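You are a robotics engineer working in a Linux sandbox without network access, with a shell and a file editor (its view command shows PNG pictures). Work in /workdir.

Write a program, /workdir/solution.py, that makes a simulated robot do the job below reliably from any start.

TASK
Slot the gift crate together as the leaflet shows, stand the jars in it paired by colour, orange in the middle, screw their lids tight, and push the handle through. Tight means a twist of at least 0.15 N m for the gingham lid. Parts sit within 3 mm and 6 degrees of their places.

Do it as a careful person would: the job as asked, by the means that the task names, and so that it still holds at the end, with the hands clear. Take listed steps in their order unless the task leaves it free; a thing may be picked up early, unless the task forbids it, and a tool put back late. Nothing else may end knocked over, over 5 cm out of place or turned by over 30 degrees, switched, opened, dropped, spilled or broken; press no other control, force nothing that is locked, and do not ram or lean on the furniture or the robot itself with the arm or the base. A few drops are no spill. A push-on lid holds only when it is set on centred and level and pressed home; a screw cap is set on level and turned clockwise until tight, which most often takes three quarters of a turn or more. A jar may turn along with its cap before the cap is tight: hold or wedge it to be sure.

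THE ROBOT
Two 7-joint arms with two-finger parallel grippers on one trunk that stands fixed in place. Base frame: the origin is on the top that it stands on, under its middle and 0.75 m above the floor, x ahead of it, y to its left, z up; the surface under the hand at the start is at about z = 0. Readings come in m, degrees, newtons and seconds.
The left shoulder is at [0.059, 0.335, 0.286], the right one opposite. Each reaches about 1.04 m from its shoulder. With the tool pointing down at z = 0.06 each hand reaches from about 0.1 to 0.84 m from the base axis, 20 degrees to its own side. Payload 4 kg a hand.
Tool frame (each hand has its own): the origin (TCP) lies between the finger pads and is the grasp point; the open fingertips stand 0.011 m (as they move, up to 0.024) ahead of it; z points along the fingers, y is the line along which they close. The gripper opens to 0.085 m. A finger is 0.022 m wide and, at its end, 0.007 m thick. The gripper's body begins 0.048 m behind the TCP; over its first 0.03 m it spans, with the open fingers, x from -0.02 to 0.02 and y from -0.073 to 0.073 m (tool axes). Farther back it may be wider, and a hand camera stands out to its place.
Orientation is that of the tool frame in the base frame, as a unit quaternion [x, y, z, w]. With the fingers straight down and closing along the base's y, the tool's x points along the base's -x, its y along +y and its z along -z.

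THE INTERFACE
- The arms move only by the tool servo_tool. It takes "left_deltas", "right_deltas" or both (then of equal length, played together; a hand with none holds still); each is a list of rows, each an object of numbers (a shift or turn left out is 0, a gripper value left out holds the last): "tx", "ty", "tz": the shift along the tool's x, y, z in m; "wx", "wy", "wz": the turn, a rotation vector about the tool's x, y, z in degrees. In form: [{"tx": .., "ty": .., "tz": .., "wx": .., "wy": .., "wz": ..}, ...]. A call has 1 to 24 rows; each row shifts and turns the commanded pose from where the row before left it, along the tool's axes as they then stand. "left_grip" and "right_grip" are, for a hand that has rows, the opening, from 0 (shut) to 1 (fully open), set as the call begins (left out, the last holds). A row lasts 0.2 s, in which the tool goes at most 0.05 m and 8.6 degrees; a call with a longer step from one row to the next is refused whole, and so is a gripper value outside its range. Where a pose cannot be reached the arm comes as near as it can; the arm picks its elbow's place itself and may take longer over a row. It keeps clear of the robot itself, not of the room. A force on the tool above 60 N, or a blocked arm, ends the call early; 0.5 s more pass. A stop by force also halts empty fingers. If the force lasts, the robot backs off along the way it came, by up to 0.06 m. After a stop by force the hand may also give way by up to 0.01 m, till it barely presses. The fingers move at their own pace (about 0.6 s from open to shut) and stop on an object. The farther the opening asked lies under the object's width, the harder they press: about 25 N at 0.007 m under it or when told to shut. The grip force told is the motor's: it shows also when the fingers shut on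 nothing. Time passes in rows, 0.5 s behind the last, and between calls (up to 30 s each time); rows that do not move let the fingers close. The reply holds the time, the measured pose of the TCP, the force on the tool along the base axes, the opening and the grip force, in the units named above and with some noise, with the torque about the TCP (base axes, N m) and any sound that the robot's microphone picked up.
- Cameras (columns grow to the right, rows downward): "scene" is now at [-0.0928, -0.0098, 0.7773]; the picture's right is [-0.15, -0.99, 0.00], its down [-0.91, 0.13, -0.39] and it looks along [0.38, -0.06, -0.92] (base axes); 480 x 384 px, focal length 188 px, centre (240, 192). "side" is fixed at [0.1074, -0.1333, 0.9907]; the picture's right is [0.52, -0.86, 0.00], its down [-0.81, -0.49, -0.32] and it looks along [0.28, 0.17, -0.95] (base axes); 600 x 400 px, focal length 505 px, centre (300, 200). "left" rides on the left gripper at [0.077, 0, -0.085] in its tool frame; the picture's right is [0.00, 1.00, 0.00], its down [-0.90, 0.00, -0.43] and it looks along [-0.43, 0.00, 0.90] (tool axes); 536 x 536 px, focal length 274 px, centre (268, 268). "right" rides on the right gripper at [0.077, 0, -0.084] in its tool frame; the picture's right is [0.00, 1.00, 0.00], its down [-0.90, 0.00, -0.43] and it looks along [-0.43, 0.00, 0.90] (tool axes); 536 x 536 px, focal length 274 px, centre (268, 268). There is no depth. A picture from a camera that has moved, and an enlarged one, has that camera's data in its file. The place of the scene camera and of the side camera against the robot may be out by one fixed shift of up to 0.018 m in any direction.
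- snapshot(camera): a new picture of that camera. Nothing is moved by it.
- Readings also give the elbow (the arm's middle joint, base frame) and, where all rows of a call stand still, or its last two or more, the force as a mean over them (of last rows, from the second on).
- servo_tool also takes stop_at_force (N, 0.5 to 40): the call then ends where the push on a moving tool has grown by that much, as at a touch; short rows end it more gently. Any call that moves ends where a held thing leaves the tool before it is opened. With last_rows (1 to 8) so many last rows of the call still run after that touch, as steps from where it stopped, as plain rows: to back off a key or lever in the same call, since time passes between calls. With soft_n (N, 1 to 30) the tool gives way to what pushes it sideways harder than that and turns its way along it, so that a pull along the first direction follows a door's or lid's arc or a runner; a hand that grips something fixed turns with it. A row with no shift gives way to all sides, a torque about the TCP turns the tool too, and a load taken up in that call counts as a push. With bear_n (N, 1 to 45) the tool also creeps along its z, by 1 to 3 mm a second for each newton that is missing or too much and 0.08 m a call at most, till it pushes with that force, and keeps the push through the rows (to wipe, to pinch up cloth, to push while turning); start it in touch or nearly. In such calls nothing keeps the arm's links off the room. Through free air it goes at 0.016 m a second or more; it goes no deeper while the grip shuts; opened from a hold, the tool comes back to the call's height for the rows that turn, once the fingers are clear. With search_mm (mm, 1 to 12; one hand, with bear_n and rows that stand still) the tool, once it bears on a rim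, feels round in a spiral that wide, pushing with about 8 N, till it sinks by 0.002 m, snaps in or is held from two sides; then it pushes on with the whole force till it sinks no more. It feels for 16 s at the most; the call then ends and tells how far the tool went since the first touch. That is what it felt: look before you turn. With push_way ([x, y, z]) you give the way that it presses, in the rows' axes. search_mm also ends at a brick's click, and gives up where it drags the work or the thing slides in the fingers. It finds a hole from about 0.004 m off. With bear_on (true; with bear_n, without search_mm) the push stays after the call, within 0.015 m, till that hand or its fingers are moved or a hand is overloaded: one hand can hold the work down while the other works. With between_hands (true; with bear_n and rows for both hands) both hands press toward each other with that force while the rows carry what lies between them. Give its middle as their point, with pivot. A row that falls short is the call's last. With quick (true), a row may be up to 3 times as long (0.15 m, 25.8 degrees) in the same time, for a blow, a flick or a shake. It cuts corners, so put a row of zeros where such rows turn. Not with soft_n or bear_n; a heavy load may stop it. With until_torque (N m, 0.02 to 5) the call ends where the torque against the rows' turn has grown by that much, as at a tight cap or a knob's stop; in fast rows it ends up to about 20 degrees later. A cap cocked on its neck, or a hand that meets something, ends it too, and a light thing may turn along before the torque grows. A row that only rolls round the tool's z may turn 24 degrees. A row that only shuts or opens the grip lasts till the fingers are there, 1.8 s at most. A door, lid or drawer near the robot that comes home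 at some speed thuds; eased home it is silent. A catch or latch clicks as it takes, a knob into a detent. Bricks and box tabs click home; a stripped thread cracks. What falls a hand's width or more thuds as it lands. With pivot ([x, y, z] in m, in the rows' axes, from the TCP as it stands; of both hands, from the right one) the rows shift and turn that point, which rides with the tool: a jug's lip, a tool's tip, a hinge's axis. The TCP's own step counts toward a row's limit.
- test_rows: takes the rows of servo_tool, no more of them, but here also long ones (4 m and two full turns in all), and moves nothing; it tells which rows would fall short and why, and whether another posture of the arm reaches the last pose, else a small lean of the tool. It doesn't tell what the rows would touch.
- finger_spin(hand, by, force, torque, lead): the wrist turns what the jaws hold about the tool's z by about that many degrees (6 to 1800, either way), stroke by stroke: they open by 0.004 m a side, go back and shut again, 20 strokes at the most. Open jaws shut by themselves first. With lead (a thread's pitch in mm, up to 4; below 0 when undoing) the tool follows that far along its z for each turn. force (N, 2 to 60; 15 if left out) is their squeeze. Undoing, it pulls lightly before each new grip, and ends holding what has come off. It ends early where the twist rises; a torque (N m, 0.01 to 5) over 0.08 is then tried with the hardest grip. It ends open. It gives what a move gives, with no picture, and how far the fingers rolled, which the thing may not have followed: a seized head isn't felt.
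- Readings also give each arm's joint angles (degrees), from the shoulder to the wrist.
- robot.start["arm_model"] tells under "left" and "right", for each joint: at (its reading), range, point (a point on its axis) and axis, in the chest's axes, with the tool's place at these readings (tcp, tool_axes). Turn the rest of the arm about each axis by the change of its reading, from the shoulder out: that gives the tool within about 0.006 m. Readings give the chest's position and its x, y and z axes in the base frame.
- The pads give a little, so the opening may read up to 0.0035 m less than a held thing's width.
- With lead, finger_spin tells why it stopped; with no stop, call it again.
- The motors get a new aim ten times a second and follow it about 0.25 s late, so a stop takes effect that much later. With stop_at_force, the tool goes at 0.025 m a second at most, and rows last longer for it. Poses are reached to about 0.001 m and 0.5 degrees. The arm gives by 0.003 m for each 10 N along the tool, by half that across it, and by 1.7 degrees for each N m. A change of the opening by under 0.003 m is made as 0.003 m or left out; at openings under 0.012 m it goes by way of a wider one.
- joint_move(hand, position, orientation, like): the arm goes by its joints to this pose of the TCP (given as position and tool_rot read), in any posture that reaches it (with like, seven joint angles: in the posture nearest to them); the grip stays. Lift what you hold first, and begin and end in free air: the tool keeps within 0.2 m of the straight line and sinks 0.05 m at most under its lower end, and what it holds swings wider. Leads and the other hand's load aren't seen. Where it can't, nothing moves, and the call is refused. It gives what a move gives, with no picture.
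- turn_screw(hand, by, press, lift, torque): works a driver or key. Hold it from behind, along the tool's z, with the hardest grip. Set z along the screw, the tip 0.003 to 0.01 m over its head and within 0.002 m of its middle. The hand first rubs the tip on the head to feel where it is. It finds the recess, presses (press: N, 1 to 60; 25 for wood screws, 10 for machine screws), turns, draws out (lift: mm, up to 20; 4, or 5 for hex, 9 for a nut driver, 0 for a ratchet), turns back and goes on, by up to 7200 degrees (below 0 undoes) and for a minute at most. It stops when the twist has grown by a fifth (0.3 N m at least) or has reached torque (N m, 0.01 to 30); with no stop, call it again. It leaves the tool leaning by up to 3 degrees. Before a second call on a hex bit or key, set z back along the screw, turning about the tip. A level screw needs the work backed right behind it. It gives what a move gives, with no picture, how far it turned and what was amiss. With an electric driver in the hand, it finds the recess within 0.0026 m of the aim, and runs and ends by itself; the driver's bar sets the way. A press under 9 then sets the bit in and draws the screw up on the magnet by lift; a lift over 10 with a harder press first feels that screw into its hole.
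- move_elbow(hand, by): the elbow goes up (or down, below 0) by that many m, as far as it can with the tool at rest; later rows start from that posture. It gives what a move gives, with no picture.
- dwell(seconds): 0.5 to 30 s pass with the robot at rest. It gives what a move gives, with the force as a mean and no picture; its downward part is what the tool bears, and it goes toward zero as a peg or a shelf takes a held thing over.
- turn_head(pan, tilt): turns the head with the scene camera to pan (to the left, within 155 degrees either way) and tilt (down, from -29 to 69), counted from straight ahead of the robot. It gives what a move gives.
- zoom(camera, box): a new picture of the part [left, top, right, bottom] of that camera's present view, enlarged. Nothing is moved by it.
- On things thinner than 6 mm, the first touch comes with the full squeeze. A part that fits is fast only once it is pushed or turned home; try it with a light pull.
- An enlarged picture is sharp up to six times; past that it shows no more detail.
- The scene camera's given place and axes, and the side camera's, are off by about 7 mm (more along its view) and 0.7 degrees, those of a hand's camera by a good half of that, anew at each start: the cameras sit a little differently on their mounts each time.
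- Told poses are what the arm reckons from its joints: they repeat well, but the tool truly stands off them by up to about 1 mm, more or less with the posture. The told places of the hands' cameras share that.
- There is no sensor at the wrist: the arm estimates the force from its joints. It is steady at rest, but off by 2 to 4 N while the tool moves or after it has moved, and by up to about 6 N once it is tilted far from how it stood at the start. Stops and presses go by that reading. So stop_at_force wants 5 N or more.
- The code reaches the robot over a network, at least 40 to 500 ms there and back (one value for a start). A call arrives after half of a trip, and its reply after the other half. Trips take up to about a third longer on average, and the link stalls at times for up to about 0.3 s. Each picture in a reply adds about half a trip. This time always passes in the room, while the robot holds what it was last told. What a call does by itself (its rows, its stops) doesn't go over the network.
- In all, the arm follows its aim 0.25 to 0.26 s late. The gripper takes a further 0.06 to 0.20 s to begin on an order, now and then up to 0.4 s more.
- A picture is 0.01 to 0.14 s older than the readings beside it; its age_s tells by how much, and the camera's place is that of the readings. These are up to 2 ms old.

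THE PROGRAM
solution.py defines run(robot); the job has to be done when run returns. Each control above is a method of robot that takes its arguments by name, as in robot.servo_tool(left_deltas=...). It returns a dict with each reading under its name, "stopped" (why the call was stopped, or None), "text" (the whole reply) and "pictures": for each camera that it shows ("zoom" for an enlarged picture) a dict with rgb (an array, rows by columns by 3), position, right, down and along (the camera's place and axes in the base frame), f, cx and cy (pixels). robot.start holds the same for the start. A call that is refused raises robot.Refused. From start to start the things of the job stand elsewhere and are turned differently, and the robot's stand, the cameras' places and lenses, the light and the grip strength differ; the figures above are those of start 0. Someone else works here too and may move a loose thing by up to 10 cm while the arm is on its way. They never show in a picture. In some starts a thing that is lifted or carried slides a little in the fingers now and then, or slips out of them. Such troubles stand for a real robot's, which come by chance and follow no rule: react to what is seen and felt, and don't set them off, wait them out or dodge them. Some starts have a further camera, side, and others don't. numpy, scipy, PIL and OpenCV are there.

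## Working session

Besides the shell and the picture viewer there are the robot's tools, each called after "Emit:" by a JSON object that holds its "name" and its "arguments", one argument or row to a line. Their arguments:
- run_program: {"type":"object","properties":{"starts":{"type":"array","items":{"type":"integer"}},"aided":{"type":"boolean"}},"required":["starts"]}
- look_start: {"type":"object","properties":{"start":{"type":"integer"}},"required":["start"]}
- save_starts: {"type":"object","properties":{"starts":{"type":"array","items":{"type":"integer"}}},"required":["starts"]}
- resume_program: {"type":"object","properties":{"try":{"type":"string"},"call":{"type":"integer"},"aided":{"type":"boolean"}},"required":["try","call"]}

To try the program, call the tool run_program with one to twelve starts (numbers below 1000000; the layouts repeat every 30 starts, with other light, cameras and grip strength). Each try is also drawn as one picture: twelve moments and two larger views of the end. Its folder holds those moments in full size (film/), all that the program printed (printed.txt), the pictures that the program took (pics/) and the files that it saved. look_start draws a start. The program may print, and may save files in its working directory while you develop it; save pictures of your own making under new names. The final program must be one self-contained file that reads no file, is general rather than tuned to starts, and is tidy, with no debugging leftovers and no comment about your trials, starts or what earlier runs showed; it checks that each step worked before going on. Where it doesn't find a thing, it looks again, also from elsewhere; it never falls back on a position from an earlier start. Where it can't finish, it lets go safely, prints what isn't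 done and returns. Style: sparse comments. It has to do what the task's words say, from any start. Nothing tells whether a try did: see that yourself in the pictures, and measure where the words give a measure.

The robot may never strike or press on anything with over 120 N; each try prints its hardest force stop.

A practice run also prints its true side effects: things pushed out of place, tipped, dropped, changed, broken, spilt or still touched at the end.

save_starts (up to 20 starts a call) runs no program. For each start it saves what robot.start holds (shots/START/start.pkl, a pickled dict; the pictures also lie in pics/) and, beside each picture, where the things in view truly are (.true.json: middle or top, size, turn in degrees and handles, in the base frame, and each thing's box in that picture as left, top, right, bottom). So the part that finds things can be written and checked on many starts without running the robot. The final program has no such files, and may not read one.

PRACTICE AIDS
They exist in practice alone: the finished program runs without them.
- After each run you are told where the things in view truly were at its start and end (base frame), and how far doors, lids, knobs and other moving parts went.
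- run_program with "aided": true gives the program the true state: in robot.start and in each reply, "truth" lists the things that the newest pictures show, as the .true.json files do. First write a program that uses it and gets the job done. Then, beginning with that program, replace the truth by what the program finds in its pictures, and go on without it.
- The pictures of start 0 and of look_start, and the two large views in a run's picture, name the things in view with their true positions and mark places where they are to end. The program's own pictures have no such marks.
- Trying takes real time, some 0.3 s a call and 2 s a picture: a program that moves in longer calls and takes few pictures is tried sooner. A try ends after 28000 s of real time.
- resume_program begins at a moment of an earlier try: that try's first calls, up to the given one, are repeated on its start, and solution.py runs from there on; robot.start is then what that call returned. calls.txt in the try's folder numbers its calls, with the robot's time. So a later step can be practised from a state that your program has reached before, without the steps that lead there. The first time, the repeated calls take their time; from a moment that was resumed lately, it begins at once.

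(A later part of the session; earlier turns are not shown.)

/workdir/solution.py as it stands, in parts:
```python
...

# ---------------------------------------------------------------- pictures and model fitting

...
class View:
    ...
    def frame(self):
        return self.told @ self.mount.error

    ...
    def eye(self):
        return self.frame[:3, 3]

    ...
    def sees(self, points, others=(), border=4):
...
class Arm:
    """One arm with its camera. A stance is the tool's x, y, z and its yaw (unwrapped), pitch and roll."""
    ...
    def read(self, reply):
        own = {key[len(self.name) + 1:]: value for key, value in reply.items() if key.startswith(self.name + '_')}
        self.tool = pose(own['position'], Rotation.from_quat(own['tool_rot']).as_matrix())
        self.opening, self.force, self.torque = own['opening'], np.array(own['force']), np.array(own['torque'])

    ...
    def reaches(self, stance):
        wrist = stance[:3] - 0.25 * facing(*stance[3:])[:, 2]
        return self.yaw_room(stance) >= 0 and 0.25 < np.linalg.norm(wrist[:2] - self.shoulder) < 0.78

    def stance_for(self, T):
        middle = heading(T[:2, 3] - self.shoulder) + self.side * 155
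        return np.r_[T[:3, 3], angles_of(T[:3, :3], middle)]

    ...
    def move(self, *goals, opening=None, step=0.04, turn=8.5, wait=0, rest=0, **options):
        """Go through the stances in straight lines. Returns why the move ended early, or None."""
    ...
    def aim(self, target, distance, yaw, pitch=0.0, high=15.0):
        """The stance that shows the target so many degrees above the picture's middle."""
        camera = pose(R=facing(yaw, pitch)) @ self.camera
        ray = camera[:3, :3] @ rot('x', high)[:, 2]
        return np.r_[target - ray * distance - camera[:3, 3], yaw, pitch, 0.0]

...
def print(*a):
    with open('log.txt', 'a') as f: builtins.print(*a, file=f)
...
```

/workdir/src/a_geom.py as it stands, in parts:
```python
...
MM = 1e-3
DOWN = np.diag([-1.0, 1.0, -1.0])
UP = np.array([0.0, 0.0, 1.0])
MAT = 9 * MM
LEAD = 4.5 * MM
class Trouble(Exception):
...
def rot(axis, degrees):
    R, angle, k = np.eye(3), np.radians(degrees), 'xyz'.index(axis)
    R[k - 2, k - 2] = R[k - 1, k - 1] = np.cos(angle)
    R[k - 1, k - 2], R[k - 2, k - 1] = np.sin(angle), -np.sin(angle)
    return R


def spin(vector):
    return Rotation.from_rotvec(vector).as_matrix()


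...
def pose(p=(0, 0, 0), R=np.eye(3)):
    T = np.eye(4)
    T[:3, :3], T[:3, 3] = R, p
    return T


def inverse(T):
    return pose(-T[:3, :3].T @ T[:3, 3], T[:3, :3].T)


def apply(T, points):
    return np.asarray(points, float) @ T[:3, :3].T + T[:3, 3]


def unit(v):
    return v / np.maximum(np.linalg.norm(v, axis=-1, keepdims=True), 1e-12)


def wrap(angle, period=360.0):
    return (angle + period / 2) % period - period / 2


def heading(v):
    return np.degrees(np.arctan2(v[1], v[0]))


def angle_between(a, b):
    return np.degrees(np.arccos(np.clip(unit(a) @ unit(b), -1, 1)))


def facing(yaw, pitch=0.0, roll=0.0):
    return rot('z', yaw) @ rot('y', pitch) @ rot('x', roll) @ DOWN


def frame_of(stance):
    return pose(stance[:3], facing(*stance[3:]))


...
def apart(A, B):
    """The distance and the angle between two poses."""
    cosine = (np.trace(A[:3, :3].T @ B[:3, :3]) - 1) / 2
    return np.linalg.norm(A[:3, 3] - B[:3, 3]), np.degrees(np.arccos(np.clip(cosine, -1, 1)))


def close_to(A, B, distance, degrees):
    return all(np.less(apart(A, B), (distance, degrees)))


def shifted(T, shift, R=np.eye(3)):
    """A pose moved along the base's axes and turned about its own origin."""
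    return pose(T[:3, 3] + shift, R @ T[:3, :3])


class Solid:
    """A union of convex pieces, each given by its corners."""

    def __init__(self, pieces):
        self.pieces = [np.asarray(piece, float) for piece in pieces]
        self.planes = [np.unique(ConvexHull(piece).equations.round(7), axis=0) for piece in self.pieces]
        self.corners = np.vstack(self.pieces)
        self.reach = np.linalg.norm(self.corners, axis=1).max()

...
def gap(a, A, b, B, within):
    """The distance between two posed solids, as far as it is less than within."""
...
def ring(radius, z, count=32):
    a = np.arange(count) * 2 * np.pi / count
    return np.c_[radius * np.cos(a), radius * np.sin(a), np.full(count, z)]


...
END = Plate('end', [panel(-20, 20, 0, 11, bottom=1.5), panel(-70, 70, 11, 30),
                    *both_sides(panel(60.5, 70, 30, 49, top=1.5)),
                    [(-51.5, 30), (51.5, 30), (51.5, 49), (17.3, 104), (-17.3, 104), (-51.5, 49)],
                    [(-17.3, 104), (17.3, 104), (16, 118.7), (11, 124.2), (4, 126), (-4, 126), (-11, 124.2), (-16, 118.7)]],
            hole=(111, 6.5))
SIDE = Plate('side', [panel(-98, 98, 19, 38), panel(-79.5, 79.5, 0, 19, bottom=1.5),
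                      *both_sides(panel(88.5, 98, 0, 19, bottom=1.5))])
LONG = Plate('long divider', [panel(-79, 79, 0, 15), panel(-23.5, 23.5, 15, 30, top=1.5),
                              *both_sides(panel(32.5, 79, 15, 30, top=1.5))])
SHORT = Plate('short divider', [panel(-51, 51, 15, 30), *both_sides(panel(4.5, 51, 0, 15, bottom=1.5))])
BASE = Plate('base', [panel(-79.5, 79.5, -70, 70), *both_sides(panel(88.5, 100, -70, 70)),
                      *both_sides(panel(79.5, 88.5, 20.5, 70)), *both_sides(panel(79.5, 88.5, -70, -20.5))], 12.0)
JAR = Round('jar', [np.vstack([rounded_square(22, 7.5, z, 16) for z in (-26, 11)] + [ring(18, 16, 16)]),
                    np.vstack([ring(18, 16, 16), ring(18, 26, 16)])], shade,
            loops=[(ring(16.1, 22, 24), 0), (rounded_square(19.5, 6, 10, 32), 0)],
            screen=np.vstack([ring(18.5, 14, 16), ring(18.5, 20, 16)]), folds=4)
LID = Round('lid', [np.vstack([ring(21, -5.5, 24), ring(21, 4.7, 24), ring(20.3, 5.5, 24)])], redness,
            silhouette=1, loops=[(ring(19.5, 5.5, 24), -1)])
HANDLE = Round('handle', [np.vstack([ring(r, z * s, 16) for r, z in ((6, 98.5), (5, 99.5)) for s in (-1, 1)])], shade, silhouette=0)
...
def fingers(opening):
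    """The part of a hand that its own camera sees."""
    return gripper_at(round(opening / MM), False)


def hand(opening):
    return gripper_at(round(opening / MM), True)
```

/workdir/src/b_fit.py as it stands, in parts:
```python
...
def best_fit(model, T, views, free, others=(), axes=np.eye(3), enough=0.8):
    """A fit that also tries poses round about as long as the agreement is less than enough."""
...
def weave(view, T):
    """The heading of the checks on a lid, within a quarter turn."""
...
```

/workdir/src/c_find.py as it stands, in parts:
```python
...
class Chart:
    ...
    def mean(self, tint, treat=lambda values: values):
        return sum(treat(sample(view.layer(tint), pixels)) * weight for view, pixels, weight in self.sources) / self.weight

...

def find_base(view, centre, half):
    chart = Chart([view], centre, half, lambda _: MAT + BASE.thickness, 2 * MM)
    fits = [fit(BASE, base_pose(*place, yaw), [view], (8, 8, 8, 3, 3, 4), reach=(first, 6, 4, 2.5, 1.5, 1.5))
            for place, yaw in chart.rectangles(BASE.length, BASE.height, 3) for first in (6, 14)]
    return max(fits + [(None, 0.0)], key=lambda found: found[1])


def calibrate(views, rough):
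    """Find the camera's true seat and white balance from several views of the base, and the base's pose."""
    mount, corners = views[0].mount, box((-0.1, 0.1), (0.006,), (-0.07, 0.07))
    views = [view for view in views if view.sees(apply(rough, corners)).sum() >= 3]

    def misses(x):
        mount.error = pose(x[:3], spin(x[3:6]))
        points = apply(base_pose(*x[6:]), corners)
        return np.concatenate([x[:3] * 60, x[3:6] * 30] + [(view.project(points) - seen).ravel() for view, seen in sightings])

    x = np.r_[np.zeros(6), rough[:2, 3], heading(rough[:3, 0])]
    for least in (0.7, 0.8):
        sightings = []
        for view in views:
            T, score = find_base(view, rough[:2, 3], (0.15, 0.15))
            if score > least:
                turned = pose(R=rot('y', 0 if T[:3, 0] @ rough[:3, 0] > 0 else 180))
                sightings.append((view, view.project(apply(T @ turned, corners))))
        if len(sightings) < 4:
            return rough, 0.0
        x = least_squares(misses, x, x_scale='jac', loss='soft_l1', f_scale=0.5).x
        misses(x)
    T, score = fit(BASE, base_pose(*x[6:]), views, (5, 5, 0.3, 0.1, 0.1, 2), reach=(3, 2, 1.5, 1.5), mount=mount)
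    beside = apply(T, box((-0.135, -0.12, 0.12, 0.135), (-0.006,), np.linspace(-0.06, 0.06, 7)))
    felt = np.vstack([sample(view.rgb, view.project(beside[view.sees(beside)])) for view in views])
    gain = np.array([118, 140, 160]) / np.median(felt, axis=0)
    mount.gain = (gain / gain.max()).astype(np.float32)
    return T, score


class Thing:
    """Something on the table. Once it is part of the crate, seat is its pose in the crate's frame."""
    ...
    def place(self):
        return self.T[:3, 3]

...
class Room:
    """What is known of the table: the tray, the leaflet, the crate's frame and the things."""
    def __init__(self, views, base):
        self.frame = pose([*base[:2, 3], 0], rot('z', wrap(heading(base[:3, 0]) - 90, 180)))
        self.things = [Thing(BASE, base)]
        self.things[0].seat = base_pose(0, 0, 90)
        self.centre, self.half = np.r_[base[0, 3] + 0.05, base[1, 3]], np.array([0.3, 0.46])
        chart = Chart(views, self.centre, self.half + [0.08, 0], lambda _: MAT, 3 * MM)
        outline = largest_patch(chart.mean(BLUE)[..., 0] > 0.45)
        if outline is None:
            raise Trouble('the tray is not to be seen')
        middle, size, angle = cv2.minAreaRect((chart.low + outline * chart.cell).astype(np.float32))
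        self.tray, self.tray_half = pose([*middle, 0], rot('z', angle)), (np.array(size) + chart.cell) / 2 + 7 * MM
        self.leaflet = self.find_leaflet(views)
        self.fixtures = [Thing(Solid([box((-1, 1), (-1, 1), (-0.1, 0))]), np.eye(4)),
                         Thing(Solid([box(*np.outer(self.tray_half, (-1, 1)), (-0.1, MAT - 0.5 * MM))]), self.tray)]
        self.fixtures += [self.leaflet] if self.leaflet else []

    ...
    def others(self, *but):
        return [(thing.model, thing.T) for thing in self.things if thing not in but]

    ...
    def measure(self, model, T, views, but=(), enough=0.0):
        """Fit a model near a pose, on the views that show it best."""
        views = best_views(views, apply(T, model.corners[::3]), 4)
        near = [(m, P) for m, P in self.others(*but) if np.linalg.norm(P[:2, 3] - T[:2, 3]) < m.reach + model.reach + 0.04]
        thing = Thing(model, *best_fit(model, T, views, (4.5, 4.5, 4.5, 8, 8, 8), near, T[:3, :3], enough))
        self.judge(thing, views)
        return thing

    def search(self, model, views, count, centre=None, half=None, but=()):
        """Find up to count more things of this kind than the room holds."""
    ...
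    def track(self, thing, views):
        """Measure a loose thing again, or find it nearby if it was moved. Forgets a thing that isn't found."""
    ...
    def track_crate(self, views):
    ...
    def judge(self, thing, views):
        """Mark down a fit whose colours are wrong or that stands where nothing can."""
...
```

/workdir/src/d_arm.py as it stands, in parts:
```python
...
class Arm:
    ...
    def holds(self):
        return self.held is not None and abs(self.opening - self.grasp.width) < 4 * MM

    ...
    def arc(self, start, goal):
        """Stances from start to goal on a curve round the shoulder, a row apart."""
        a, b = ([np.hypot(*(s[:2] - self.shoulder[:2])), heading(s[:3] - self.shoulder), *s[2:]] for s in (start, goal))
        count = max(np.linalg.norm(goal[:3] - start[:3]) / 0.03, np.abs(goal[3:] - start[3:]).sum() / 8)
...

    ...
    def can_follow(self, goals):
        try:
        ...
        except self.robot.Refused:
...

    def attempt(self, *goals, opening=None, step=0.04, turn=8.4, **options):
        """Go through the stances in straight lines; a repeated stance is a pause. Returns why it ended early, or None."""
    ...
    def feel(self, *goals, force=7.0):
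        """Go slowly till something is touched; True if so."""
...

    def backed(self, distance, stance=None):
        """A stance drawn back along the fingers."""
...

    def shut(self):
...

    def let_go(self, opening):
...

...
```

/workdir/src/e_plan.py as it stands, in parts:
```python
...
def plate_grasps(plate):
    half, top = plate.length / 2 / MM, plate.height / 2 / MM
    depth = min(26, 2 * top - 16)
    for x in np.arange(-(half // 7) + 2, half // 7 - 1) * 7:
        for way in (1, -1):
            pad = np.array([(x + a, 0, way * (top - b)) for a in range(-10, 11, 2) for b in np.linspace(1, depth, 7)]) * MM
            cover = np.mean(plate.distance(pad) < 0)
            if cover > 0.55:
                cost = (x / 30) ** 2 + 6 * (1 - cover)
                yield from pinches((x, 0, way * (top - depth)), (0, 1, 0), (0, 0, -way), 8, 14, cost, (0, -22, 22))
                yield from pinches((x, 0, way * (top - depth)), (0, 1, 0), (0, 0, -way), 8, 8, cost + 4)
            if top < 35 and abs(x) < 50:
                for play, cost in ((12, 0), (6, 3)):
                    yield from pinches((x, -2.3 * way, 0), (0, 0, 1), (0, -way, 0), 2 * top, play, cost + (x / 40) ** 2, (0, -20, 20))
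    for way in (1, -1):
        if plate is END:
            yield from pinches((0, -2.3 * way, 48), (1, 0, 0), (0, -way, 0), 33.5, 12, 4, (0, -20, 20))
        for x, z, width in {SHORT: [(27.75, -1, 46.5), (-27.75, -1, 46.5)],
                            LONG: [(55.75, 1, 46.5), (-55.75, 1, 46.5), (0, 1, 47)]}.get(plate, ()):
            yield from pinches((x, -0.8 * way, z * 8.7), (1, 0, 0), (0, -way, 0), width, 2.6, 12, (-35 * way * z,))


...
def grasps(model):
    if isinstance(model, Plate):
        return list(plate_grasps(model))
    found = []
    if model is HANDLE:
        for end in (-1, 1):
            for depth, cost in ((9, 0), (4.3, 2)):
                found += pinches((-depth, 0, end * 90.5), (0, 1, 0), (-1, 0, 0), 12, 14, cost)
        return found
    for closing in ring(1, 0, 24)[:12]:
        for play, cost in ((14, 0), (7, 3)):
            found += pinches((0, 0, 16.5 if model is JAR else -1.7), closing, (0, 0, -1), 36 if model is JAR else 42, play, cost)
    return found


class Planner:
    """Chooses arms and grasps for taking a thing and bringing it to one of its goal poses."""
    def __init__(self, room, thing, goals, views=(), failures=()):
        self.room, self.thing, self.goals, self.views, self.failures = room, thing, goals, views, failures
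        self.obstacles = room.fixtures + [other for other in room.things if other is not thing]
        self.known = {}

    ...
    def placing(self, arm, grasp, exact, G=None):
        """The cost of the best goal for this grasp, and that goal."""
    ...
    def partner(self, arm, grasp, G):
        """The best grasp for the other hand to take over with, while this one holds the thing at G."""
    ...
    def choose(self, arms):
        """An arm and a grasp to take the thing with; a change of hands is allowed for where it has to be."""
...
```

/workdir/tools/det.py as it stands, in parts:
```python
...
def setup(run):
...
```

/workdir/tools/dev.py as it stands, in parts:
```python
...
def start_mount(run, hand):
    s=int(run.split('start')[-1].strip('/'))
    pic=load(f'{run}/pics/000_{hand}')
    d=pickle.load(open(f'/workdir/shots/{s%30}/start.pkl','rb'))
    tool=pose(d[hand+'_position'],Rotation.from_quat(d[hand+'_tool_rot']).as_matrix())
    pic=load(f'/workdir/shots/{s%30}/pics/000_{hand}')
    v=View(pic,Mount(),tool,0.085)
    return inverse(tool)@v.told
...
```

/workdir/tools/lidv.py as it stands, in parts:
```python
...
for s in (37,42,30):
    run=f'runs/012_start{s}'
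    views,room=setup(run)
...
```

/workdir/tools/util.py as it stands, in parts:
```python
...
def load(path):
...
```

```bash
cd /workdir && sed -i 's/(-35 \* way \* z,))/(35 * way * z,))/' src/e_plan.py && python3 - <<'EOF'
p='src/c_find.py'; s=open(p).read()
s=s.replace("""        self.judge(thing, views)
        return thing
""","""        if model is HANDLE:
            thing.T = x_up(thing.T)
        self.judge(thing, views)
        return thing
""")
open(p,'w').write(s)
p='src/a_geom.py'; s=open(p).read()
s=s.replace('''class Solid:''','''def x_up(T):
    """The pose turned about its z so that its x points as far up as it can."""
    return T @ pose(R=rot('z', heading(T[2, :2])))


class Solid:''')
s=s.replace("silhouette=1, loops=[(ring(19.5, 5.5, 24), -1)])","silhouette=1, loops=[(ring(19.5, 5.5, 24), -1)], folds=24)")
open(p,'w').write(s)
EOF
cat > src/f_job.py <<'EOF'


# ---------------------------------------------------------------- the job

class Step:
    """A part's seat in the crate's frame and the way there: offsets x, y, z in mm and a yaw. The first is for looking."""

    def __init__(self, name, model, place, yaw=0, via=(), jam=None):
        self.name, self.model, self.via, self.jam = name, model, np.array(via, float), jam
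        self.seat = pose(np.multiply(place, MM), rot('z', yaw))
        self.thing = None


def leaflet_steps():
    cells = [(x, y, jam) for y, jam in ((56, 'cherry'), (0, 'apricot'), (-56, 'grape')) for x in (28, -28)]
    return [*(Step('end', END, (0, y, 73), 0, [(0, 0, 28, 0)]) for y in (-84, 84)),
            *(Step('side', SIDE, (x, 0, 40), 90, [(0, 0, 50, 0)]) for x in (-56, 56)),
            Step('long divider', LONG, (0, 0, 36), 90, [(0, 0, 52, 35), (0, 0, 42, 22), (0, 0, 6, 20), (0, 0, 6, 0)]),
            *(Step('short divider', SHORT, (0, y, 36), 0, [(0, 0, 50, 0)]) for y in (-28, 28)),
            *(Step(jam + ' jar', JAR, (x, y, 47), 0, [(0, -y / 5, 64, 0), (0, 0, 58, 0)], jam) for x, y, jam in cells),
            *(Step(f'lid on a {jam} jar', LID, (x, y, 73.5), 0, [(0, -y / 5, 35, 0), (0, 0, 14, 0)]) for x, y, jam in cells),
            Step('handle', HANDLE, (0, 0, 121))]


class Job:
    def __init__(self, robot):
        self.arms = left, right = Arm(robot, 'left'), Arm(robot, 'right')
        left.other, right.other = right, left
        self.steps, self.room, self.failures, self.last_seen = leaflet_steps(), None, [], None

    def work(self):
        if not restore(self):  # dbg
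            self.get_bearings()  # dedent
        for step in self.steps:
            if step.thing: continue  # dbg
            checkpoint(self, step)  # dbg
            self.carry_out(step)
        checkpoint(self, None)  # dbg
        self.inspect()

    # Moving about

    def clearance(self, arm, stance, opening=None, but=()):
        tool = frame_of(stance)
        moving = [(hand(arm.opening if opening is None else opening), tool)]
        moving += [(arm.held.model, tool @ arm.in_hand)] if arm.held and arm.held not in but else []
        around = self.room.others(arm.held, *but) + [(thing.model, thing.T) for thing in self.room.fixtures]
        around.append((hand(arm.other.opening), arm.other.tool))
        return min(gap(*one, *other, 0.02) for one in moving for other in around)

    def travel(self, arm, goal, opening=None):
        """Go to a stance, as high up as it takes to pass everything."""
        start, widest = arm.stance, max(arm.opening, opening or 0)
        path = arm.arc(start, goal)
        if self.room:
            need = max(0.9 * min(self.clearance(arm, stance, widest) for stance in (start, goal)), 6 * MM)
            for height in np.arange(max(start[2], goal[2]), 0.42, 0.025):
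                if all(self.clearance(arm, stance, widest) > need for stance in path):
                    break
                up, over = (np.r_[stance[:2], height, stance[3:]] for stance in (start, goal))
                path = [up, up, *arm.arc(up, over), over, goal]
        arm.move(*path, goal, goal, opening=opening)

    def park(self, arm):
        if np.abs(arm.stance[:3] - arm.park[:3]).max() > 0.01:
            self.travel(arm, arm.park)

    def hover(self, arm, goal, opening):
        """The nearest free stance from which the hand can go straight to the goal."""
        stances = [arm.backed(distance, goal) for distance in np.arange(0.06, 0.2, 0.015)]
        return next((stance for stance in stances if self.clearance(arm, stance, opening) > 0.012), stances[-1])

    def vantage(self, arm, target, yaws, distance=0.2, pitch=0):
        for lean, extra in ((0, 0), (0, 0.04), (20, 0), (0, 0.08), (-15, 0.04), (20, 0.08), (0, 0.14), (35, 0.08)):
            for yaw in yaws:
                stance = arm.aim(target, distance + extra, yaw, pitch + lean)
                if arm.reaches(stance) and (not self.room or self.clearance(arm, stance) > 0.018):
                    return stance
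        return None

    def view_of(self, arm, target, yaws, distance=0.2, pitch=0):
        stance = self.vantage(arm, target, yaws, distance, pitch)
        if stance is None:
            raise Trouble('no place to look from')
        self.travel(arm, stance)
        return arm.look()

    # Looking round

    def get_bearings(self):
        for arm in self.arms:
            self.travel(arm, arm.park, 0.085)
        views, base = [], self.spot_base()
        for arm in self.arms:
            self.park(arm.other)
            own = []
            for turn in (0, 35):
                for yaw, pitch, distance in ((10, 0, 0.27), (90, 0, 0.27), (170, 15, 0.3), (170, -15, 0.28), (250, 0, 0.27)):
                    own.append(self.view_of(arm, base[:3, 3], [arm.side * (yaw - turn)], distance, pitch))
                found, score = calibrate(own, base)
                trace('calibrated', arm.name, score, found[:3, 3], arm.mount.error[:3, 3])  # dbg
                if score > 0.7:
                    break
                base = self.spot_base(arm)
            else:
                raise Trouble(f'the {arm.name} camera could not be calibrated')
            base = found
            views += own + self.scan(arm, base[:3, 3], 0)
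        self.room = Room(views, base)
        self.take_stock(views)

    def spot_base(self, arm=None):
        arm = arm or self.arms[0]
        for x, y, yaw in ((0.32, 0, 90), (0.32, 0, 180), (0.42, 0.1, 10), (0.3, -0.1, 140)):
            view = self.view_of(arm, np.array([x, y, MAT]), [arm.side * yaw], 0.34)
            base, score = find_base(view, (x, y), (0.25, 0.25))
            if score > 0.65:
                return base
        raise Trouble('the crate\'s base is not to be seen')

    def scan(self, arm, middle, turn):
        """Pictures of this arm's half of the table."""
        sights = ((0.19, 0.08, 200, 0), (0.16, 0.25, 180, 10), (-0.04, 0.27, 180, -5), (0.08, 0.27, 90, 10), (0.02, 0.3, 20, -10))
        views = []
        for x, y, yaw, pitch in sights:
            stance = arm.aim(np.array([middle[0] + x, middle[1] + y * arm.side, MAT]), 0.34, (yaw + turn) * arm.side, pitch)
            stance[0] = max(stance[0], arm.shoulder[0] + np.sqrt(max(0.27 ** 2 - (stance[1] - arm.shoulder[1]) ** 2, 0)))
            if arm.reaches(stance):
                self.travel(arm, stance, 0.085)
                views.append(arm.look())
        return views

    def take_stock(self, views):
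        for model in (END, SIDE, HANDLE, LONG, SHORT, JAR, LID):
            missing = sum(step.model is model for step in self.steps) - sum(thing.model is model for thing in self.room.things)
            if missing:
                self.room.things += self.room.search(model, views, missing)
        trace('stock', [(t.model.name, t.jam, t.place.round(3), round(t.score, 2)) for t in self.room.things if t.seat is None])  # dbg

    def look_about(self, place, turn):
        """Pictures of a place from several sides."""
        arm = self.arms[int(place[1] < 0)]
        self.park(arm.other)
        target = np.r_[place[:2], MAT]
        stances = [self.vantage(arm, target, [arm.side * (yaw + turn)], 0.28) for yaw in (30, 120, 210)]
        views = []
        for stance in (stance for stance in stances if stance is not None):
            self.travel(arm, stance, 0.085)
            views.append(arm.look())
        return views

    def find(self, step):
        """The loose things that suit a step; looks for them if none is known."""
        for turn in (None, 0, 45, -45):
            loose = [thing for thing in self.room.things if thing.model is step.model and thing.jam == step.jam and thing.seat is None]
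            if loose:
                return loose
            if turn is None:
                views = [] if self.last_seen is None else self.look_about(self.last_seen, 0)
            else:
                views = self.look_about(self.room.frame[:3, 3], turn)
                for arm in self.arms:
                    self.park(arm.other)
                    views += self.scan(arm, self.room.frame[:3, 3], turn)
            if views:
                self.take_stock(views)
        raise Trouble(f'no {step.name} is to be found')

    def find_crate(self, view):
        if not self.room.track_crate([view]):
            raise Trouble('the crate is not where it was')

    # Taking

    def goals(self, step):
        if step.model is HANDLE:
            return [self.room.frame @ step.seat @ pose([0, -way * 0.011, 0], rot('z', -90 * way) @ rot('y', -90)) @ pose(R=turn)
                    for way in (1, -1) for turn in (np.eye(3), rot('x', 180))]
        return [self.room.frame @ step.seat @ pose(R=turn) for turn in step.model.turns]

    def plan(self, step, thing, views, arms):
        for _ in range(6):
            arm, grasp = Planner(self.room, thing, self.goals(step), views, self.failures).choose(arms)
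            goal = arm.stance_for(thing.T @ grasp.G)
            hover = self.hover(arm, goal, grasp.entry)
            if arm.can_follow([np.r_[hover[:2], max(hover[2], arm.stance[2]), hover[3:]], hover, goal]):
                return arm, grasp, hover
            self.failures.append((arm, frame_of(goal)))
        raise Trouble(f'the {step.name} is out of reach')

    def fetch(self, step):
        """Take a part for this step, looking at it closely first."""
        thing = min(self.find(step), key=lambda thing: thing.score < 0.62)
        self.last_seen = thing.place.copy()
        arm, grasp, hover = self.plan(step, thing, [], self.arms)
        views = []
        for _ in range(7):
            if not views or views[-1].mount is not arm.mount:
                self.park(arm.other)
                views = [self.view_of(arm, thing.place, hover[3] + np.array([70, -70, 110, -110, 35, -35, 0]))]
            elif len(views) > 1 and close_to(frame_of(hover), frame_of(arm.stance), 0.02, 16):
                break
            else:
                self.travel(arm, hover, grasp.entry)
                views.append(arm.look())
            before = thing.T
            if not self.room.track(thing, views[-3:]):
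                raise Trouble(f'the {step.name} is not where it was')
            compare('seen', thing)  # dbg
            if not close_to(before, thing.T, 0.012, 180):
                views = views[-1:]
            self.check_neighbours(thing, views)
            arm, grasp, hover = self.plan(step, thing, views, self.arms)
        else:
            raise Trouble(f'the {step.name} was not seen well enough')
        self.travel(arm, hover, grasp.entry)
        self.grip(arm, thing, grasp)
        arm.move(arm.backed(0.03), step=0.01)
        arm.move(self.hover(arm, arm.backed(-0.03), grasp.width))
        return arm

    def check_neighbours(self, thing, views):
        for other in list(self.room.things):
            if other.seat is None and other is not thing and np.linalg.norm(other.place - thing.place) < 0.16:
                if views[-1].sees(apply(other.T, other.model.corners), self.room.others(other)).mean() > 0.85 and len(views) == 1:
                    if not self.room.track(other, views):
                        trace('lost neighbour', other.model.name, other.place)  # dbg

    def grip(self, arm, thing, grasp):
        """Come in along the fingers and shut them on the thing."""
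        goal, start = arm.stance_for(thing.T @ grasp.G), arm.stance
        blocked = arm.feel(goal) and np.linalg.norm(arm.tool[:3, 3] - goal[:3]) > 1.5 * MM
        if not blocked:
            in_hand = inverse(grasp.G)
            in_hand[[0, 2], 3] = (inverse(arm.tool) @ thing.T)[[0, 2], 3]
            arm.shut()
            trace('grip', thing.model.name, arm.opening, grasp.width)  # dbg
            if -3.5 * MM < arm.opening - grasp.width < 2 * MM:
                arm.held, arm.grasp, arm.in_hand = thing, grasp, in_hand
                return
            arm.let_go(grasp.entry)
        self.failures.append((arm, frame_of(goal)))
        arm.move(start, step=0.015)
        raise Trouble(f'the {thing.model.name} was not gripped')

    def check_grip(self, arm, view):
        """See how the thing sits in the fingers now."""
        thing = arm.held
        compare('held before', thing)  # dbg
        T, score = best_fit(thing.model, thing.T, [view], (3, 0.7, 2, 0.4, 5, 6 if thing.model is JAR else 0.4),
                            axes=view.tool[:3, :3], enough=0.6)
        if score > 0.45:
            arm.in_hand, thing.T = inverse(view.tool) @ T, T
        compare('held %.2f' % score, thing)  # dbg

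    def hand_over(self, giver, planner):
        thing, taker, first = giver.held, giver.other, inverse(giver.in_hand)
        second = planner.partner(giver, giver.grasp, first)[1]
        if second is None:
            raise Trouble(f'the {thing.model.name} can not be brought upright')
        middle, across = unit(first[:3, 2] + second.G[:3, 2]), unit(first[:3, 2] - second.G[:3, 2]) * giver.side
        R = np.array([np.cross(across, middle), -across, -middle])
        T = pose([0.42, 0, 0.24] - R @ (first[:3, 3] + second.G[:3, 3]) / 2, R)
        self.travel(giver, giver.stance_for(T @ first))
        self.check_grip(giver, giver.look())
        views = []
        for distance in (0.1, 0.06):
            stance = taker.backed(distance, taker.stance_for(thing.T @ second.G))
            if not views:
                stance = taker.aim(thing.place, 0.19, stance[3] - 25 * taker.side)
                stance = stance if self.clearance(taker, stance) > 0.015 else taker.backed(0.06, stance)
            self.travel(taker, stance, second.entry)
            views.append(taker.look())
            seen = self.room.measure(thing.model, thing.T, views, [thing], 0.72)
            compare('offered %.2f' % seen.score, seen)  # dbg
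            if seen.score > 0.5:
                giver.in_hand, thing.T = inverse(giver.tool) @ seen.T, seen.T
        taker.move(taker.backed(0.055, taker.stance_for(thing.T @ second.G)))
        self.grip(taker, thing, second)
        giver.let_go(giver.grasp.release)
        giver.move(giver.backed(0.08), step=0.015)
        self.park(giver)
        return taker

    # Putting in

    def carry_out(self, step):
        self.failures = []
        for _ in range(7):
            try:
                arm = next((arm for arm in self.arms if arm.held), None) or self.fetch(step)
                if step.model is HANDLE:
                    return self.thread_handle(arm, step)
                if step.model is LID:
                    return self.fit_lid(arm, step)
                return self.fit_part(arm, step)
            except Trouble as trouble:
                print(f'{step.name}: {trouble}')
                trace('TROUBLE', trouble)  # dbg
                self.regroup()
        raise Trouble(f'the {step.name} would not go in')

    def regroup(self):
        """After a mishap: draw both hands up, and forget a thing that has left the fingers."""
        for arm in self.arms:
            if arm.held and not arm.holds():
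                self.last_seen = arm.held.place.copy()
                self.room.things.remove(arm.held)
                arm.held = None
            if arm.stance[2] < 0.25:
                arm.attempt(arm.backed(0.05), step=0.015)
                arm.attempt(np.r_[arm.stance[:2], max(arm.stance[2], 0.25), arm.stance[3:]], step=0.025)

    def fit_part(self, arm, step):
        thing = arm.held
        planner = Planner(self.room, thing, self.goals(step))
        if planner.placing(arm, arm.grasp, True, inverse(arm.in_hand))[1] is None:
            arm = self.hand_over(arm, planner)
        goal = planner.placing(arm, arm.grasp, True, inverse(arm.in_hand))[1]
        if goal is None:
            raise Trouble(f'no room for the hand at the {step.name}\'s seat')
        seat = inverse(self.room.frame) @ goal
        self.lower(arm, seat, step.via)
        arm.let_go(arm.grasp.release)
        arm.move(self.hover(arm, arm.stance, arm.opening), step=0.02)
        if not self.sits_in(arm, thing, seat):
            raise Trouble(f'the {step.name} is not in its place')
        thing.seat = inverse(self.room.frame) @ thing.T if step.model is JAR else seat
        step.thing = thing

    def lower(self, arm, seat, via, force=8.0):
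        """Bring the held thing over its seat, look, and set it in; where it catches, look again and try beside."""
        def stance(offset):
            return arm.stance_for(self.room.frame @ shifted(seat, offset[:3] * MM, rot('z', offset[3])) @ inverse(arm.in_hand))

        def look():
            arm.move(arm.stance)
            view = arm.look()
            self.check_grip(arm, view)
            self.find_crate(view)

        for rise in (40, 0):
            self.travel(arm, stance(via[0] + [0, 0, rise, 0]))
            look()
        for x, y in ((0, 0), (0, 0), (1.5, 0), (-1.5, 0), (0, 1.5), (0, -1.5)):
            path = [stance(offset + [x, y, 0, 0]) for offset in via]
            arm.move(path[0], path[0], step=0.01)
            arm.feel(*path[1:], stance(np.array([x, y, -2.5, 0])), force=force)
            short = arm.held.place[2] - (self.room.frame @ seat)[2, 3]
            trace('lowered', x, y, short); compare('lowered', arm.held)  # dbg
            if short < 2 * MM:
                return
            arm.move(*[s for s in path[::-1] if s[2] > arm.stance[2]], step=0.01)
            look()
        raise Trouble(f'the {arm.held.model.name} catches')

    def sits_in(self, arm, thing, seat):
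        """Measure a part that was let go, from a second side if the first leaves doubt."""
        arm.move(arm.stance)
        views = [arm.look()]
        while True:
            self.find_crate(views[-1])
            seen = self.room.measure(thing.model, thing.T, views, [thing], 0.6)
            compare('placed %.2f' % seen.score, seen)  # dbg
            goal = self.room.frame @ seat
            trace('placed', (seen.place - goal[:3, 3]) * 1000, apart(seen.T, goal))  # dbg
            if seen.score > 0.45 and close_to(seen.T, goal, 2.6 * MM, 9 if thing.model is JAR else 3):
                thing.T = seen.T
                return True
            if len(views) == 3:
                thing.T = seen.T
                return False
            views.append(self.view_of(arm, thing.place, arm.stance[3] + np.array([70, -70, 140, -140])))

    # Lids

    def stroke_range(self, arm, over):
        """The widest range of yaws that the hand can sweep with a lid at this pose."""
        stance = arm.stance_for(pose(apply(over, inverse(arm.in_hand)[:3, 3] * [0, 0, 1]), DOWN))
        stance[2] -= 2.5 * MM
        jar = [thing for thing in self.room.things if np.linalg.norm(thing.place[:2] - stance[:2]) < 0.015]
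        yaws = heading(stance[:3] - arm.shoulder) + arm.side * 160 + np.arange(-150, 151, 3)
        free = [self.clearance(arm, np.r_[stance[:3], yaw, 0, 0], arm.grasp.release, jar + [arm.held]) > 1.2 * MM for yaw in yaws]
        spans = np.flatnonzero(np.diff(np.r_[0, free, 0])).reshape(-1, 2)
        trace('spans', [(yaws[a].round(), yaws[b - 1].round()) for a, b in spans])  # dbg
        if not len(spans) or np.ptp(spans, axis=1).max() < 11:
            raise Trouble('no room to turn the lid')
        first, last = max(spans, key=lambda span: min(span[1] - span[0], 25) - abs(span.mean() - 50) / 100)
        middle, half = (yaws[first] + yaws[last - 1]) / 2, min((yaws[last - 1] - yaws[first]) / 2, 25)
        return middle - half, middle + half

    def fit_lid(self, arm, step):
        lid = arm.held
        jar = min((s.thing for s in self.steps if s.model is JAR), key=lambda jar: np.linalg.norm(jar.seat[:2, 3] - step.seat[:2, 3]))
        seat = pose([*jar.seat[:2, 3], step.seat[2, 3]])
        low, high = self.stroke_range(arm, self.room.frame @ seat)
        seat[:3, :3] = rot('z', heading((self.room.frame[:3, :3].T @ facing(high) @ arm.in_hand[:3, :3])[:, 0]))
        self.lower(arm, seat, step.via, force=5.5)
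        self.screw(arm, low, high)
        arm.move(self.hover(arm, arm.stance, arm.opening), step=0.02)
        arm.move(arm.stance)
        view = arm.look()
        self.find_crate(view)
        seen = self.room.measure(LID, lid.T, [view], [lid, jar], 0.6)
        compare('screwed %.2f' % seen.score, seen); compare('jar', jar)  # dbg
        lid.seat = inverse(self.room.frame) @ lid.T
        step.thing = lid

    def screw(self, arm, low, high):
        """Turn the lid stroke by stroke till the jar is wedged and the fingers slip round it, then ease the jar back."""
        lid, grasp, in_hand = arm.held, arm.grasp, arm.in_hand
        start = arm.stance.copy()
        checks, turned = weave(arm.look(), lid.T), 0.0

        def stance(yaw, angle):
            return np.r_[start[:2], start[2] - LEAD * angle / 360, yaw, start[4:] * (turned == 0)]

        for _ in range(25):
            span = arm.stance[3] - low
            end = stance(low, turned + span)
            arm.move(end, end, end, turn=5)
            view = arm.look()
            now = weave(view, lid.T)
            if now is None or checks is None:
                raise Trouble('the lid is not to be seen')
            went = span / 2 + wrap(checks - now - span / 2, 90)
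            checks, turned = now, turned + went
            trace('stroke', span, went, turned, arm.opening); compare('stroke', lid)  # dbg
            if went < 8 and span > 28:
                break
            arm.let_go(grasp.release)
            arm.move(stance(high, turned), stance(high, turned))
            arm.shut()
            arm.held = lid
        else:
            raise Trouble('the lid does not get tight')
        arm.move(arm.stance + [0, 0, 0, 25, 0, 0], turn=5)
        arm.move(arm.stance)
        arm.let_go(grasp.release)

    # Handle

    def sight_tip(self, arm, end, tip):
        """Have the free hand look at the handle beside this end, and note how it lies in the fingers."""
        handle, views = arm.held, []
        hole = apply(end.T, END.hole)
        for yaw in (0, 180):
            view = self.view_of(arm.other, hole, [heading(self.room.frame[:3, 0]) + yaw], 0.2, -20)
            T, score = best_fit(END, end.T, [view], (3, 3, 3, 2, 0.5, 0.5), self.room.others(end), end.T[:3, :3], 0.7)
            trace('end', score, (apply(T, END.hole) - hole) * 1000)  # dbg
            view.told, view.tool = (shifted(P, hole - apply(T, END.hole)) for P in (view.told, view.tool))
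            views.append(view)
        T, score = best_fit(HANDLE, handle.T, views, (2, 2, 3, 1.6, 1.6, 0), self.room.others(handle), handle.T[:3, :3], 0.7)
        trace('tip', score, (apply(T, tip) - apply(handle.T, tip)) * 1000); compare('handle', Thing(HANDLE, T))  # dbg
        if score < 0.4:
            raise Trouble('the handle is not to be seen')
        return T

    def thread_handle(self, arm, step):
        handle = arm.held
        goal = Planner(self.room, handle, self.goals(step)).placing(arm, arm.grasp, True, inverse(arm.in_hand))[1]
        if goal is None:
            raise Trouble('no room to push the handle in')
        seat = inverse(self.room.frame) @ goal
        tip = np.array([0, 0, -np.sign(arm.grasp.G[2, 3]) * HANDLE.height / 2])
        way = unit(seat[:3, :3] @ tip)
        near, far = sorted((s.thing for s in self.steps if s.model is END), key=lambda end: end.seat[:3, 3] @ way)

        def stance(short, rise=0.0):
            return arm.stance_for(self.room.frame @ shifted(seat, UP * rise - way * short) @ inverse(arm.in_hand))

        def advance(distance):
            along = unit(handle.T[:3, :3] @ tip)
            if arm.feel(arm.stance + np.r_[along * distance, 0, 0, 0], force=6):
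                arm.move(arm.stance - np.r_[along * 0.012, 0, 0, 0], step=0.01)
                raise Trouble('the handle catches')
            compare('advanced', handle)  # dbg

        self.travel(arm, stance(0.2, 0.05))
        view = arm.look()
        self.check_grip(arm, view)
        self.travel(arm, stance(0.188))
        for _ in range(3):
            T = self.sight_tip(arm, near, tip)
            error = np.linalg.norm(apply(T, tip) - apply(handle.T, tip))
            arm.in_hand = inverse(arm.tool) @ T
            arm.move(*[stance(0.185)] * 3, step=0.01)
            if error < 1 * MM:
                break
        advance(0.03)
        advance(0.138)
        for _ in range(3):
            T = self.sight_tip(arm, far, tip)
            arm.in_hand = inverse(arm.tool) @ T
            pivot, hole = apply(near.T, END.hole), apply(far.T, END.hole)
            turn = np.cross(unit(apply(T, tip) - pivot), unit(hole - pivot))
            swung = pose(pivot, spin(turn)) @ pose(-pivot) @ frame_of(arm.stance)
            arm.move(*[arm.stance_for(swung)] * 3, step=0.005)
            if np.linalg.norm(turn) * 0.16 < 0.8 * MM:
                break
        advance((apply(self.room.frame @ seat, tip) - apply(handle.T, tip)) @ self.room.frame[:3, :3] @ way)
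        self.park(arm.other)
        grasp, along = arm.grasp, np.r_[unit(handle.T[:3, :3] @ tip), 0, 0, 0]
        arm.let_go(grasp.entry)
        arm.move(*[arm.stance - along * 0.011] * 2, step=0.01)
        arm.shut()
        arm.feel(arm.stance + along * 0.011, force=8)
        arm.let_go(grasp.entry)
        arm.move(arm.stance - along * 0.02, step=0.01)
        arm.move(arm.backed(0.08))
        handle.seat = shifted(seat, way * 0.011)
        handle.T = self.room.frame @ handle.seat
        step.thing = handle

    # The end

    def inspect(self):
        views = self.look_about(self.room.frame[:3, 3], 0)
        self.room.track_crate(views)
        for step in self.steps:
            seen = self.room.measure(step.model, step.thing.T, views, [step.thing])
            compare('final %.2f' % seen.score, seen)  # dbg

    def withdraw(self):
        """Put down what is held and take both hands away."""
        for arm in self.arms:
            self.park(arm)


def run(robot):
    job = Job(robot)
    try:
        job.work()
    except (Trouble, robot.Refused) as trouble:
        print('Stopped:', trouble)
    job.withdraw()
    left = [step.name for step in job.steps if step.thing is None]
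    print('Not done: ' + ', '.join(left) if left else 'The crate is packed.')
    finish(job)  # dbg
EOF
cat > src/z_debug.py <<'EOF'


import builtins, time, pickle, os
np.set_printoptions(precision=4, suppress=True, linewidth=200)
STATE = dict(calls=0, truth=[], t=0, looks=[], t0=time.time(), job=None)
MODELS = {m.name: m for m in (BASE, END, SIDE, LONG, SHORT, JAR, LID, HANDLE)}
def fmt(a):
    if isinstance(a, (float, np.floating)): return '%.4g' % a
    if isinstance(a, np.ndarray) and a.shape == (4, 4): return '%s y%.2f' % ((a[:3, 3] * 1000).round(1), heading(a[:3, 0]))
    if isinstance(a, (tuple, list)): return '(' + ' '.join(map(fmt, a)) + ')'
    return str(a)
def trace(*a):
    with open('log.txt', 'a') as f: builtins.print('%d %.0f' % (STATE['calls'], STATE['t']), *map(fmt, a), file=f)
def heard(reply, why):
    sounds = [l for l in reply['text'].split('\n') if 'sound' in l or 'heard' in l or 'microphone' in l]
    if sounds or why: trace('  ..', (why or '')[:160], sounds or '')
def looked(arm, view, reply):
    STATE['looks'].append(dict(call=STATE['calls'], arm=arm.name, tool=view.tool, opening=view.opening, other=(arm.other.opening, arm.other.tool),
        held=arm.held and (arm.held.model.name, arm.in_hand), truth=reply.get('truth'), things=dump(STATE['job'].room) if STATE['job'].room else None))
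def dump(room):
    return dict(frame=room.frame, things=[(t.model.name, t.T, t.score, t.jam, t.seat) for t in room.things])
def compare(tag, thing):
    c = [t for t in STATE['truth'] if thing.model.name in t['name']]
    if not c: return trace(tag, thing.model.name, thing.T, 'tilt %.1f' % angle_between(thing.T[:3, 2], UP))
    t = min(c, key=lambda t: np.linalg.norm(t['centre'] - thing.place))
    trace(tag, thing.model.name, 'err', ((thing.place - t['centre']) * 1000).round(1), 'true', np.array(t['centre']), 'yaw %.1f/%s' % (heading(thing.T[:3, 0]), t['yaw']), 'tilt %.1f/%s' % (angle_between(thing.T[:3, 2], UP), t.get('tilt')))
def save(job):
    pickle.dump(dict(looks=STATE['looks'], mounts={a.name: (a.mount.error, a.mount.gain) for a in job.arms}), open('looks.pkl', 'wb'))
def checkpoint(job, step):
    r = job.room; k = job.steps.index(step) if step else len(job.steps)
    trace('=== step', k, step and step.name, 'real %.0f' % (time.time() - STATE['t0']))
    pickle.dump(dict(calls=STATE['calls'], room=dump(r), done=[s.thing and r.things.index(s.thing) for s in job.steps],
        rest={n: getattr(r, n) for n in ('centre', 'half', 'tray', 'tray_half')}, fixtures=[(f.model.pieces, f.T) for f in r.fixtures],
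        arms=[(a.stance, a.mount.error, a.mount.gain, a.camera) for a in job.arms]), open('state%d.pkl' % k, 'wb'))
    save(job)
def restore(job):
    STATE['job'] = job
    if not RESUME: return False
    d = pickle.load(open(RESUME, 'rb')); STATE['calls'] = d['calls']
    r = job.room = Room.__new__(Room); r.__dict__.update(d['rest']); r.frame = d['room']['frame']; r.things = []
    r.fixtures = [Thing(Solid(p), T) for p, T in d['fixtures']]; r.leaflet = r.fixtures[2] if len(r.fixtures) > 2 else None
    for name, T, score, jam, seat in d['room']['things']:
        t = Thing(MODELS[name], T, score); t.jam, t.seat = jam, seat; r.things.append(t)
    for s, k in zip(job.steps, d['done']): s.thing = k and r.things[k]
    for a, (stance, error, gain, camera) in zip(job.arms, d['arms']):
        a.stance, a.mount.error, a.mount.gain, a.camera = stance, error, gain, camera
    return True
def finish(job):
    save(job); trace('=== end real %.0f' % (time.time() - STATE['t0']))
class Spy:
    def __init__(self, robot):
        self.robot, self.start, self.Refused = robot, dict(robot.start), robot.Refused
        if RESUME: self.start['pictures'] = pickle.load(open('/workdir/shots/0/start.pkl', 'rb'))['pictures']
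    def __getattr__(self, name):
        def call(**k):
            STATE['calls'] += 1
            reply = getattr(self.robot, name)(**k)
            STATE['truth'] = reply.get('truth') or STATE['truth']; STATE['t'] = reply.get('time_s', STATE['t'])
            return reply
        return call
plain_run = run
def run(robot):
    try:
        plain_run(Spy(robot))
    except Exception:
        import traceback; trace(traceback.format_exc()); save(STATE['job']); raise
EOF
cat > tools/build.py <<'EOF'
"""build.py dev [resume state file] | final"""
import sys, glob, re
text=''.join(open(f).read() for f in sorted(glob.glob('/workdir/src/[a-y]_*.py')))
if sys.argv[1]=='dev':
    text+=open('/workdir/src/z_debug.py').read()+'RESUME = %r\n'%(('/workdir/'+sys.argv[2]) if len(sys.argv)>2 else None)
else:
    lines=[l for l in text.split('\n') if not l.endswith('# dbg')]
    text='\n'.join(l[4:-len('  # dedent')] if l.endswith('# dedent') else l for l in lines)
compile(text,'solution.py','exec')
open('/workdir/solution.py','w').write(text); print(len(text.split('\n')),'lines')
EOF
python3 tools/build.py dev
cat > tools/t1.py <<'EOF'
import sys,time; sys.path.insert(0,'tools'); sys.path.insert(0,'.')
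import solution as S, det, dev, pickle, numpy as np
from solution import *
S.trace=lambda *a: print(*map(S.fmt,a))
for name in ('View','Mount'): setattr(dev,name,getattr(S,name))
for n in ('find_base','calibrate','Room'): setattr(det,n,getattr(S,n))
class Rb: pass
for s in map(int,sys.argv[1:]):
    views,room=det.setup(f'runs/012_start{s}')
    rb=Rb(); rb.start=pickle.load(open(f'shots/{s%30}/start.pkl','rb'))
    job=Job(rb); job.room=room; job.take_stock(views)
    for a in job.arms: a.stance=a.park; a.tool=frame_of(a.park)
    for step in job.steps:
        t0=time.time(); th=job.find(step)[0]
        P=Planner(room,th,job.goals(step),views)
        arm,g=P.choose(job.arms); c,goal=P.placing(arm,g,True)
        if goal is None:
            c,g2=P.partner(arm,g,g.G); print('   handover',c,g.G[:3,3],g2.G[:3,3]); arm=arm.other; g=g2; c,goal=P.placing(arm,g,True)
        print('   put',round(c,1),arm.stance_for(goal@g.G),'%.1fs'%(time.time()-t0))
        if step.model is LID:
            arm.held,arm.grasp,arm.in_hand=th,g,inverse(g.G); job.stroke_range(arm,goal); arm.held=None; goal=shifted(goal,[0,0,-.0025])
        th.T=goal; th.seat=inverse(room.frame)@goal; step.thing=th
EOF
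python3 tools/t1.py 30 2>&1 | cut -c1-170
```

```text
1763 lines
left [340.3  -0.5  15. ] 0.93 [0.9102 0.9274 1.    ] right [339.7  -1.   15.6] 0.95 [0.8658 0.9171 1.    ] 
stock ((end None [0.349 0.22  0.072] 0.87) (end None [0.293 0.22  0.073] 0.87) (side None [0.464 0.27  0.027] 0.89) (side None [0.515 0.27  0.028] 0.85) (handle None [ 0.
plan end 1.579 (left [ 0.3485  0.22    0.1341 89.9906  0.2952 -0.0384] 0.022)
   put 1.3 [ 0.3404 -0.0845  0.1347  0.0411 -0.      0.    ] 0.1s
plan end 0.3121 (left [ 0.2928  0.2199  0.1343 89.9659  0.2138  0.2013] 0.022)
   put 0.0 [ 0.3403  0.0835  0.1347  0.0411 -0.      0.    ] 0.0s
plan side 0.007414 (left [ 0.4639  0.2698  0.0491 90.0321 -0.0198 -0.0447] 0.022)
   put 0.0 [ 0.2843 -0.0005  0.0617 90.0411 -0.      0.    ] 0.1s
plan side 0.00632 (left [ 0.5154  0.2697  0.0493 89.9708  0.1547  0.0143] 0.022)
   put 0.0 [ 0.3963 -0.0004  0.0617 90.0411 -0.      0.    ] 0.1s
plan long divider 24.82 (left [  0.2316   0.2376   0.0326 106.868  -17.5168  -8.6367] 0.042)
   handover 2.7123015971532647 [0.0468 0.0239 0.    ] [-0.007   0.      0.0257]
   put 2.7 [  0.3403  -0.0075   0.0617 -89.9589  -0.       0.    ] 2.8s
plan short divider 8.705 (right [   0.1929    0.0184    0.0438 -120.2731   22.4945   -0.7969] 0.022)
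   put 3.3 [ 0.3744 -0.0284  0.0641  0.0411 22.      0.    ] 1.5s
plan short divider inf None
Traceback (most recent call last):
  File "/workdir/tools/t1.py", line 16, in <module>
    arm,g=P.choose(job.arms); c,goal=P.placing(arm,g,True)
          ~~~~~~~~^^^^^^^^^^
  File "/workdir/solution.py", line 1142, in choose
    raise Trouble(f'the {self.thing.model.name} is out of the fingers\' reach')
solution.Trouble: the short divider is out of the fingers' reach
```

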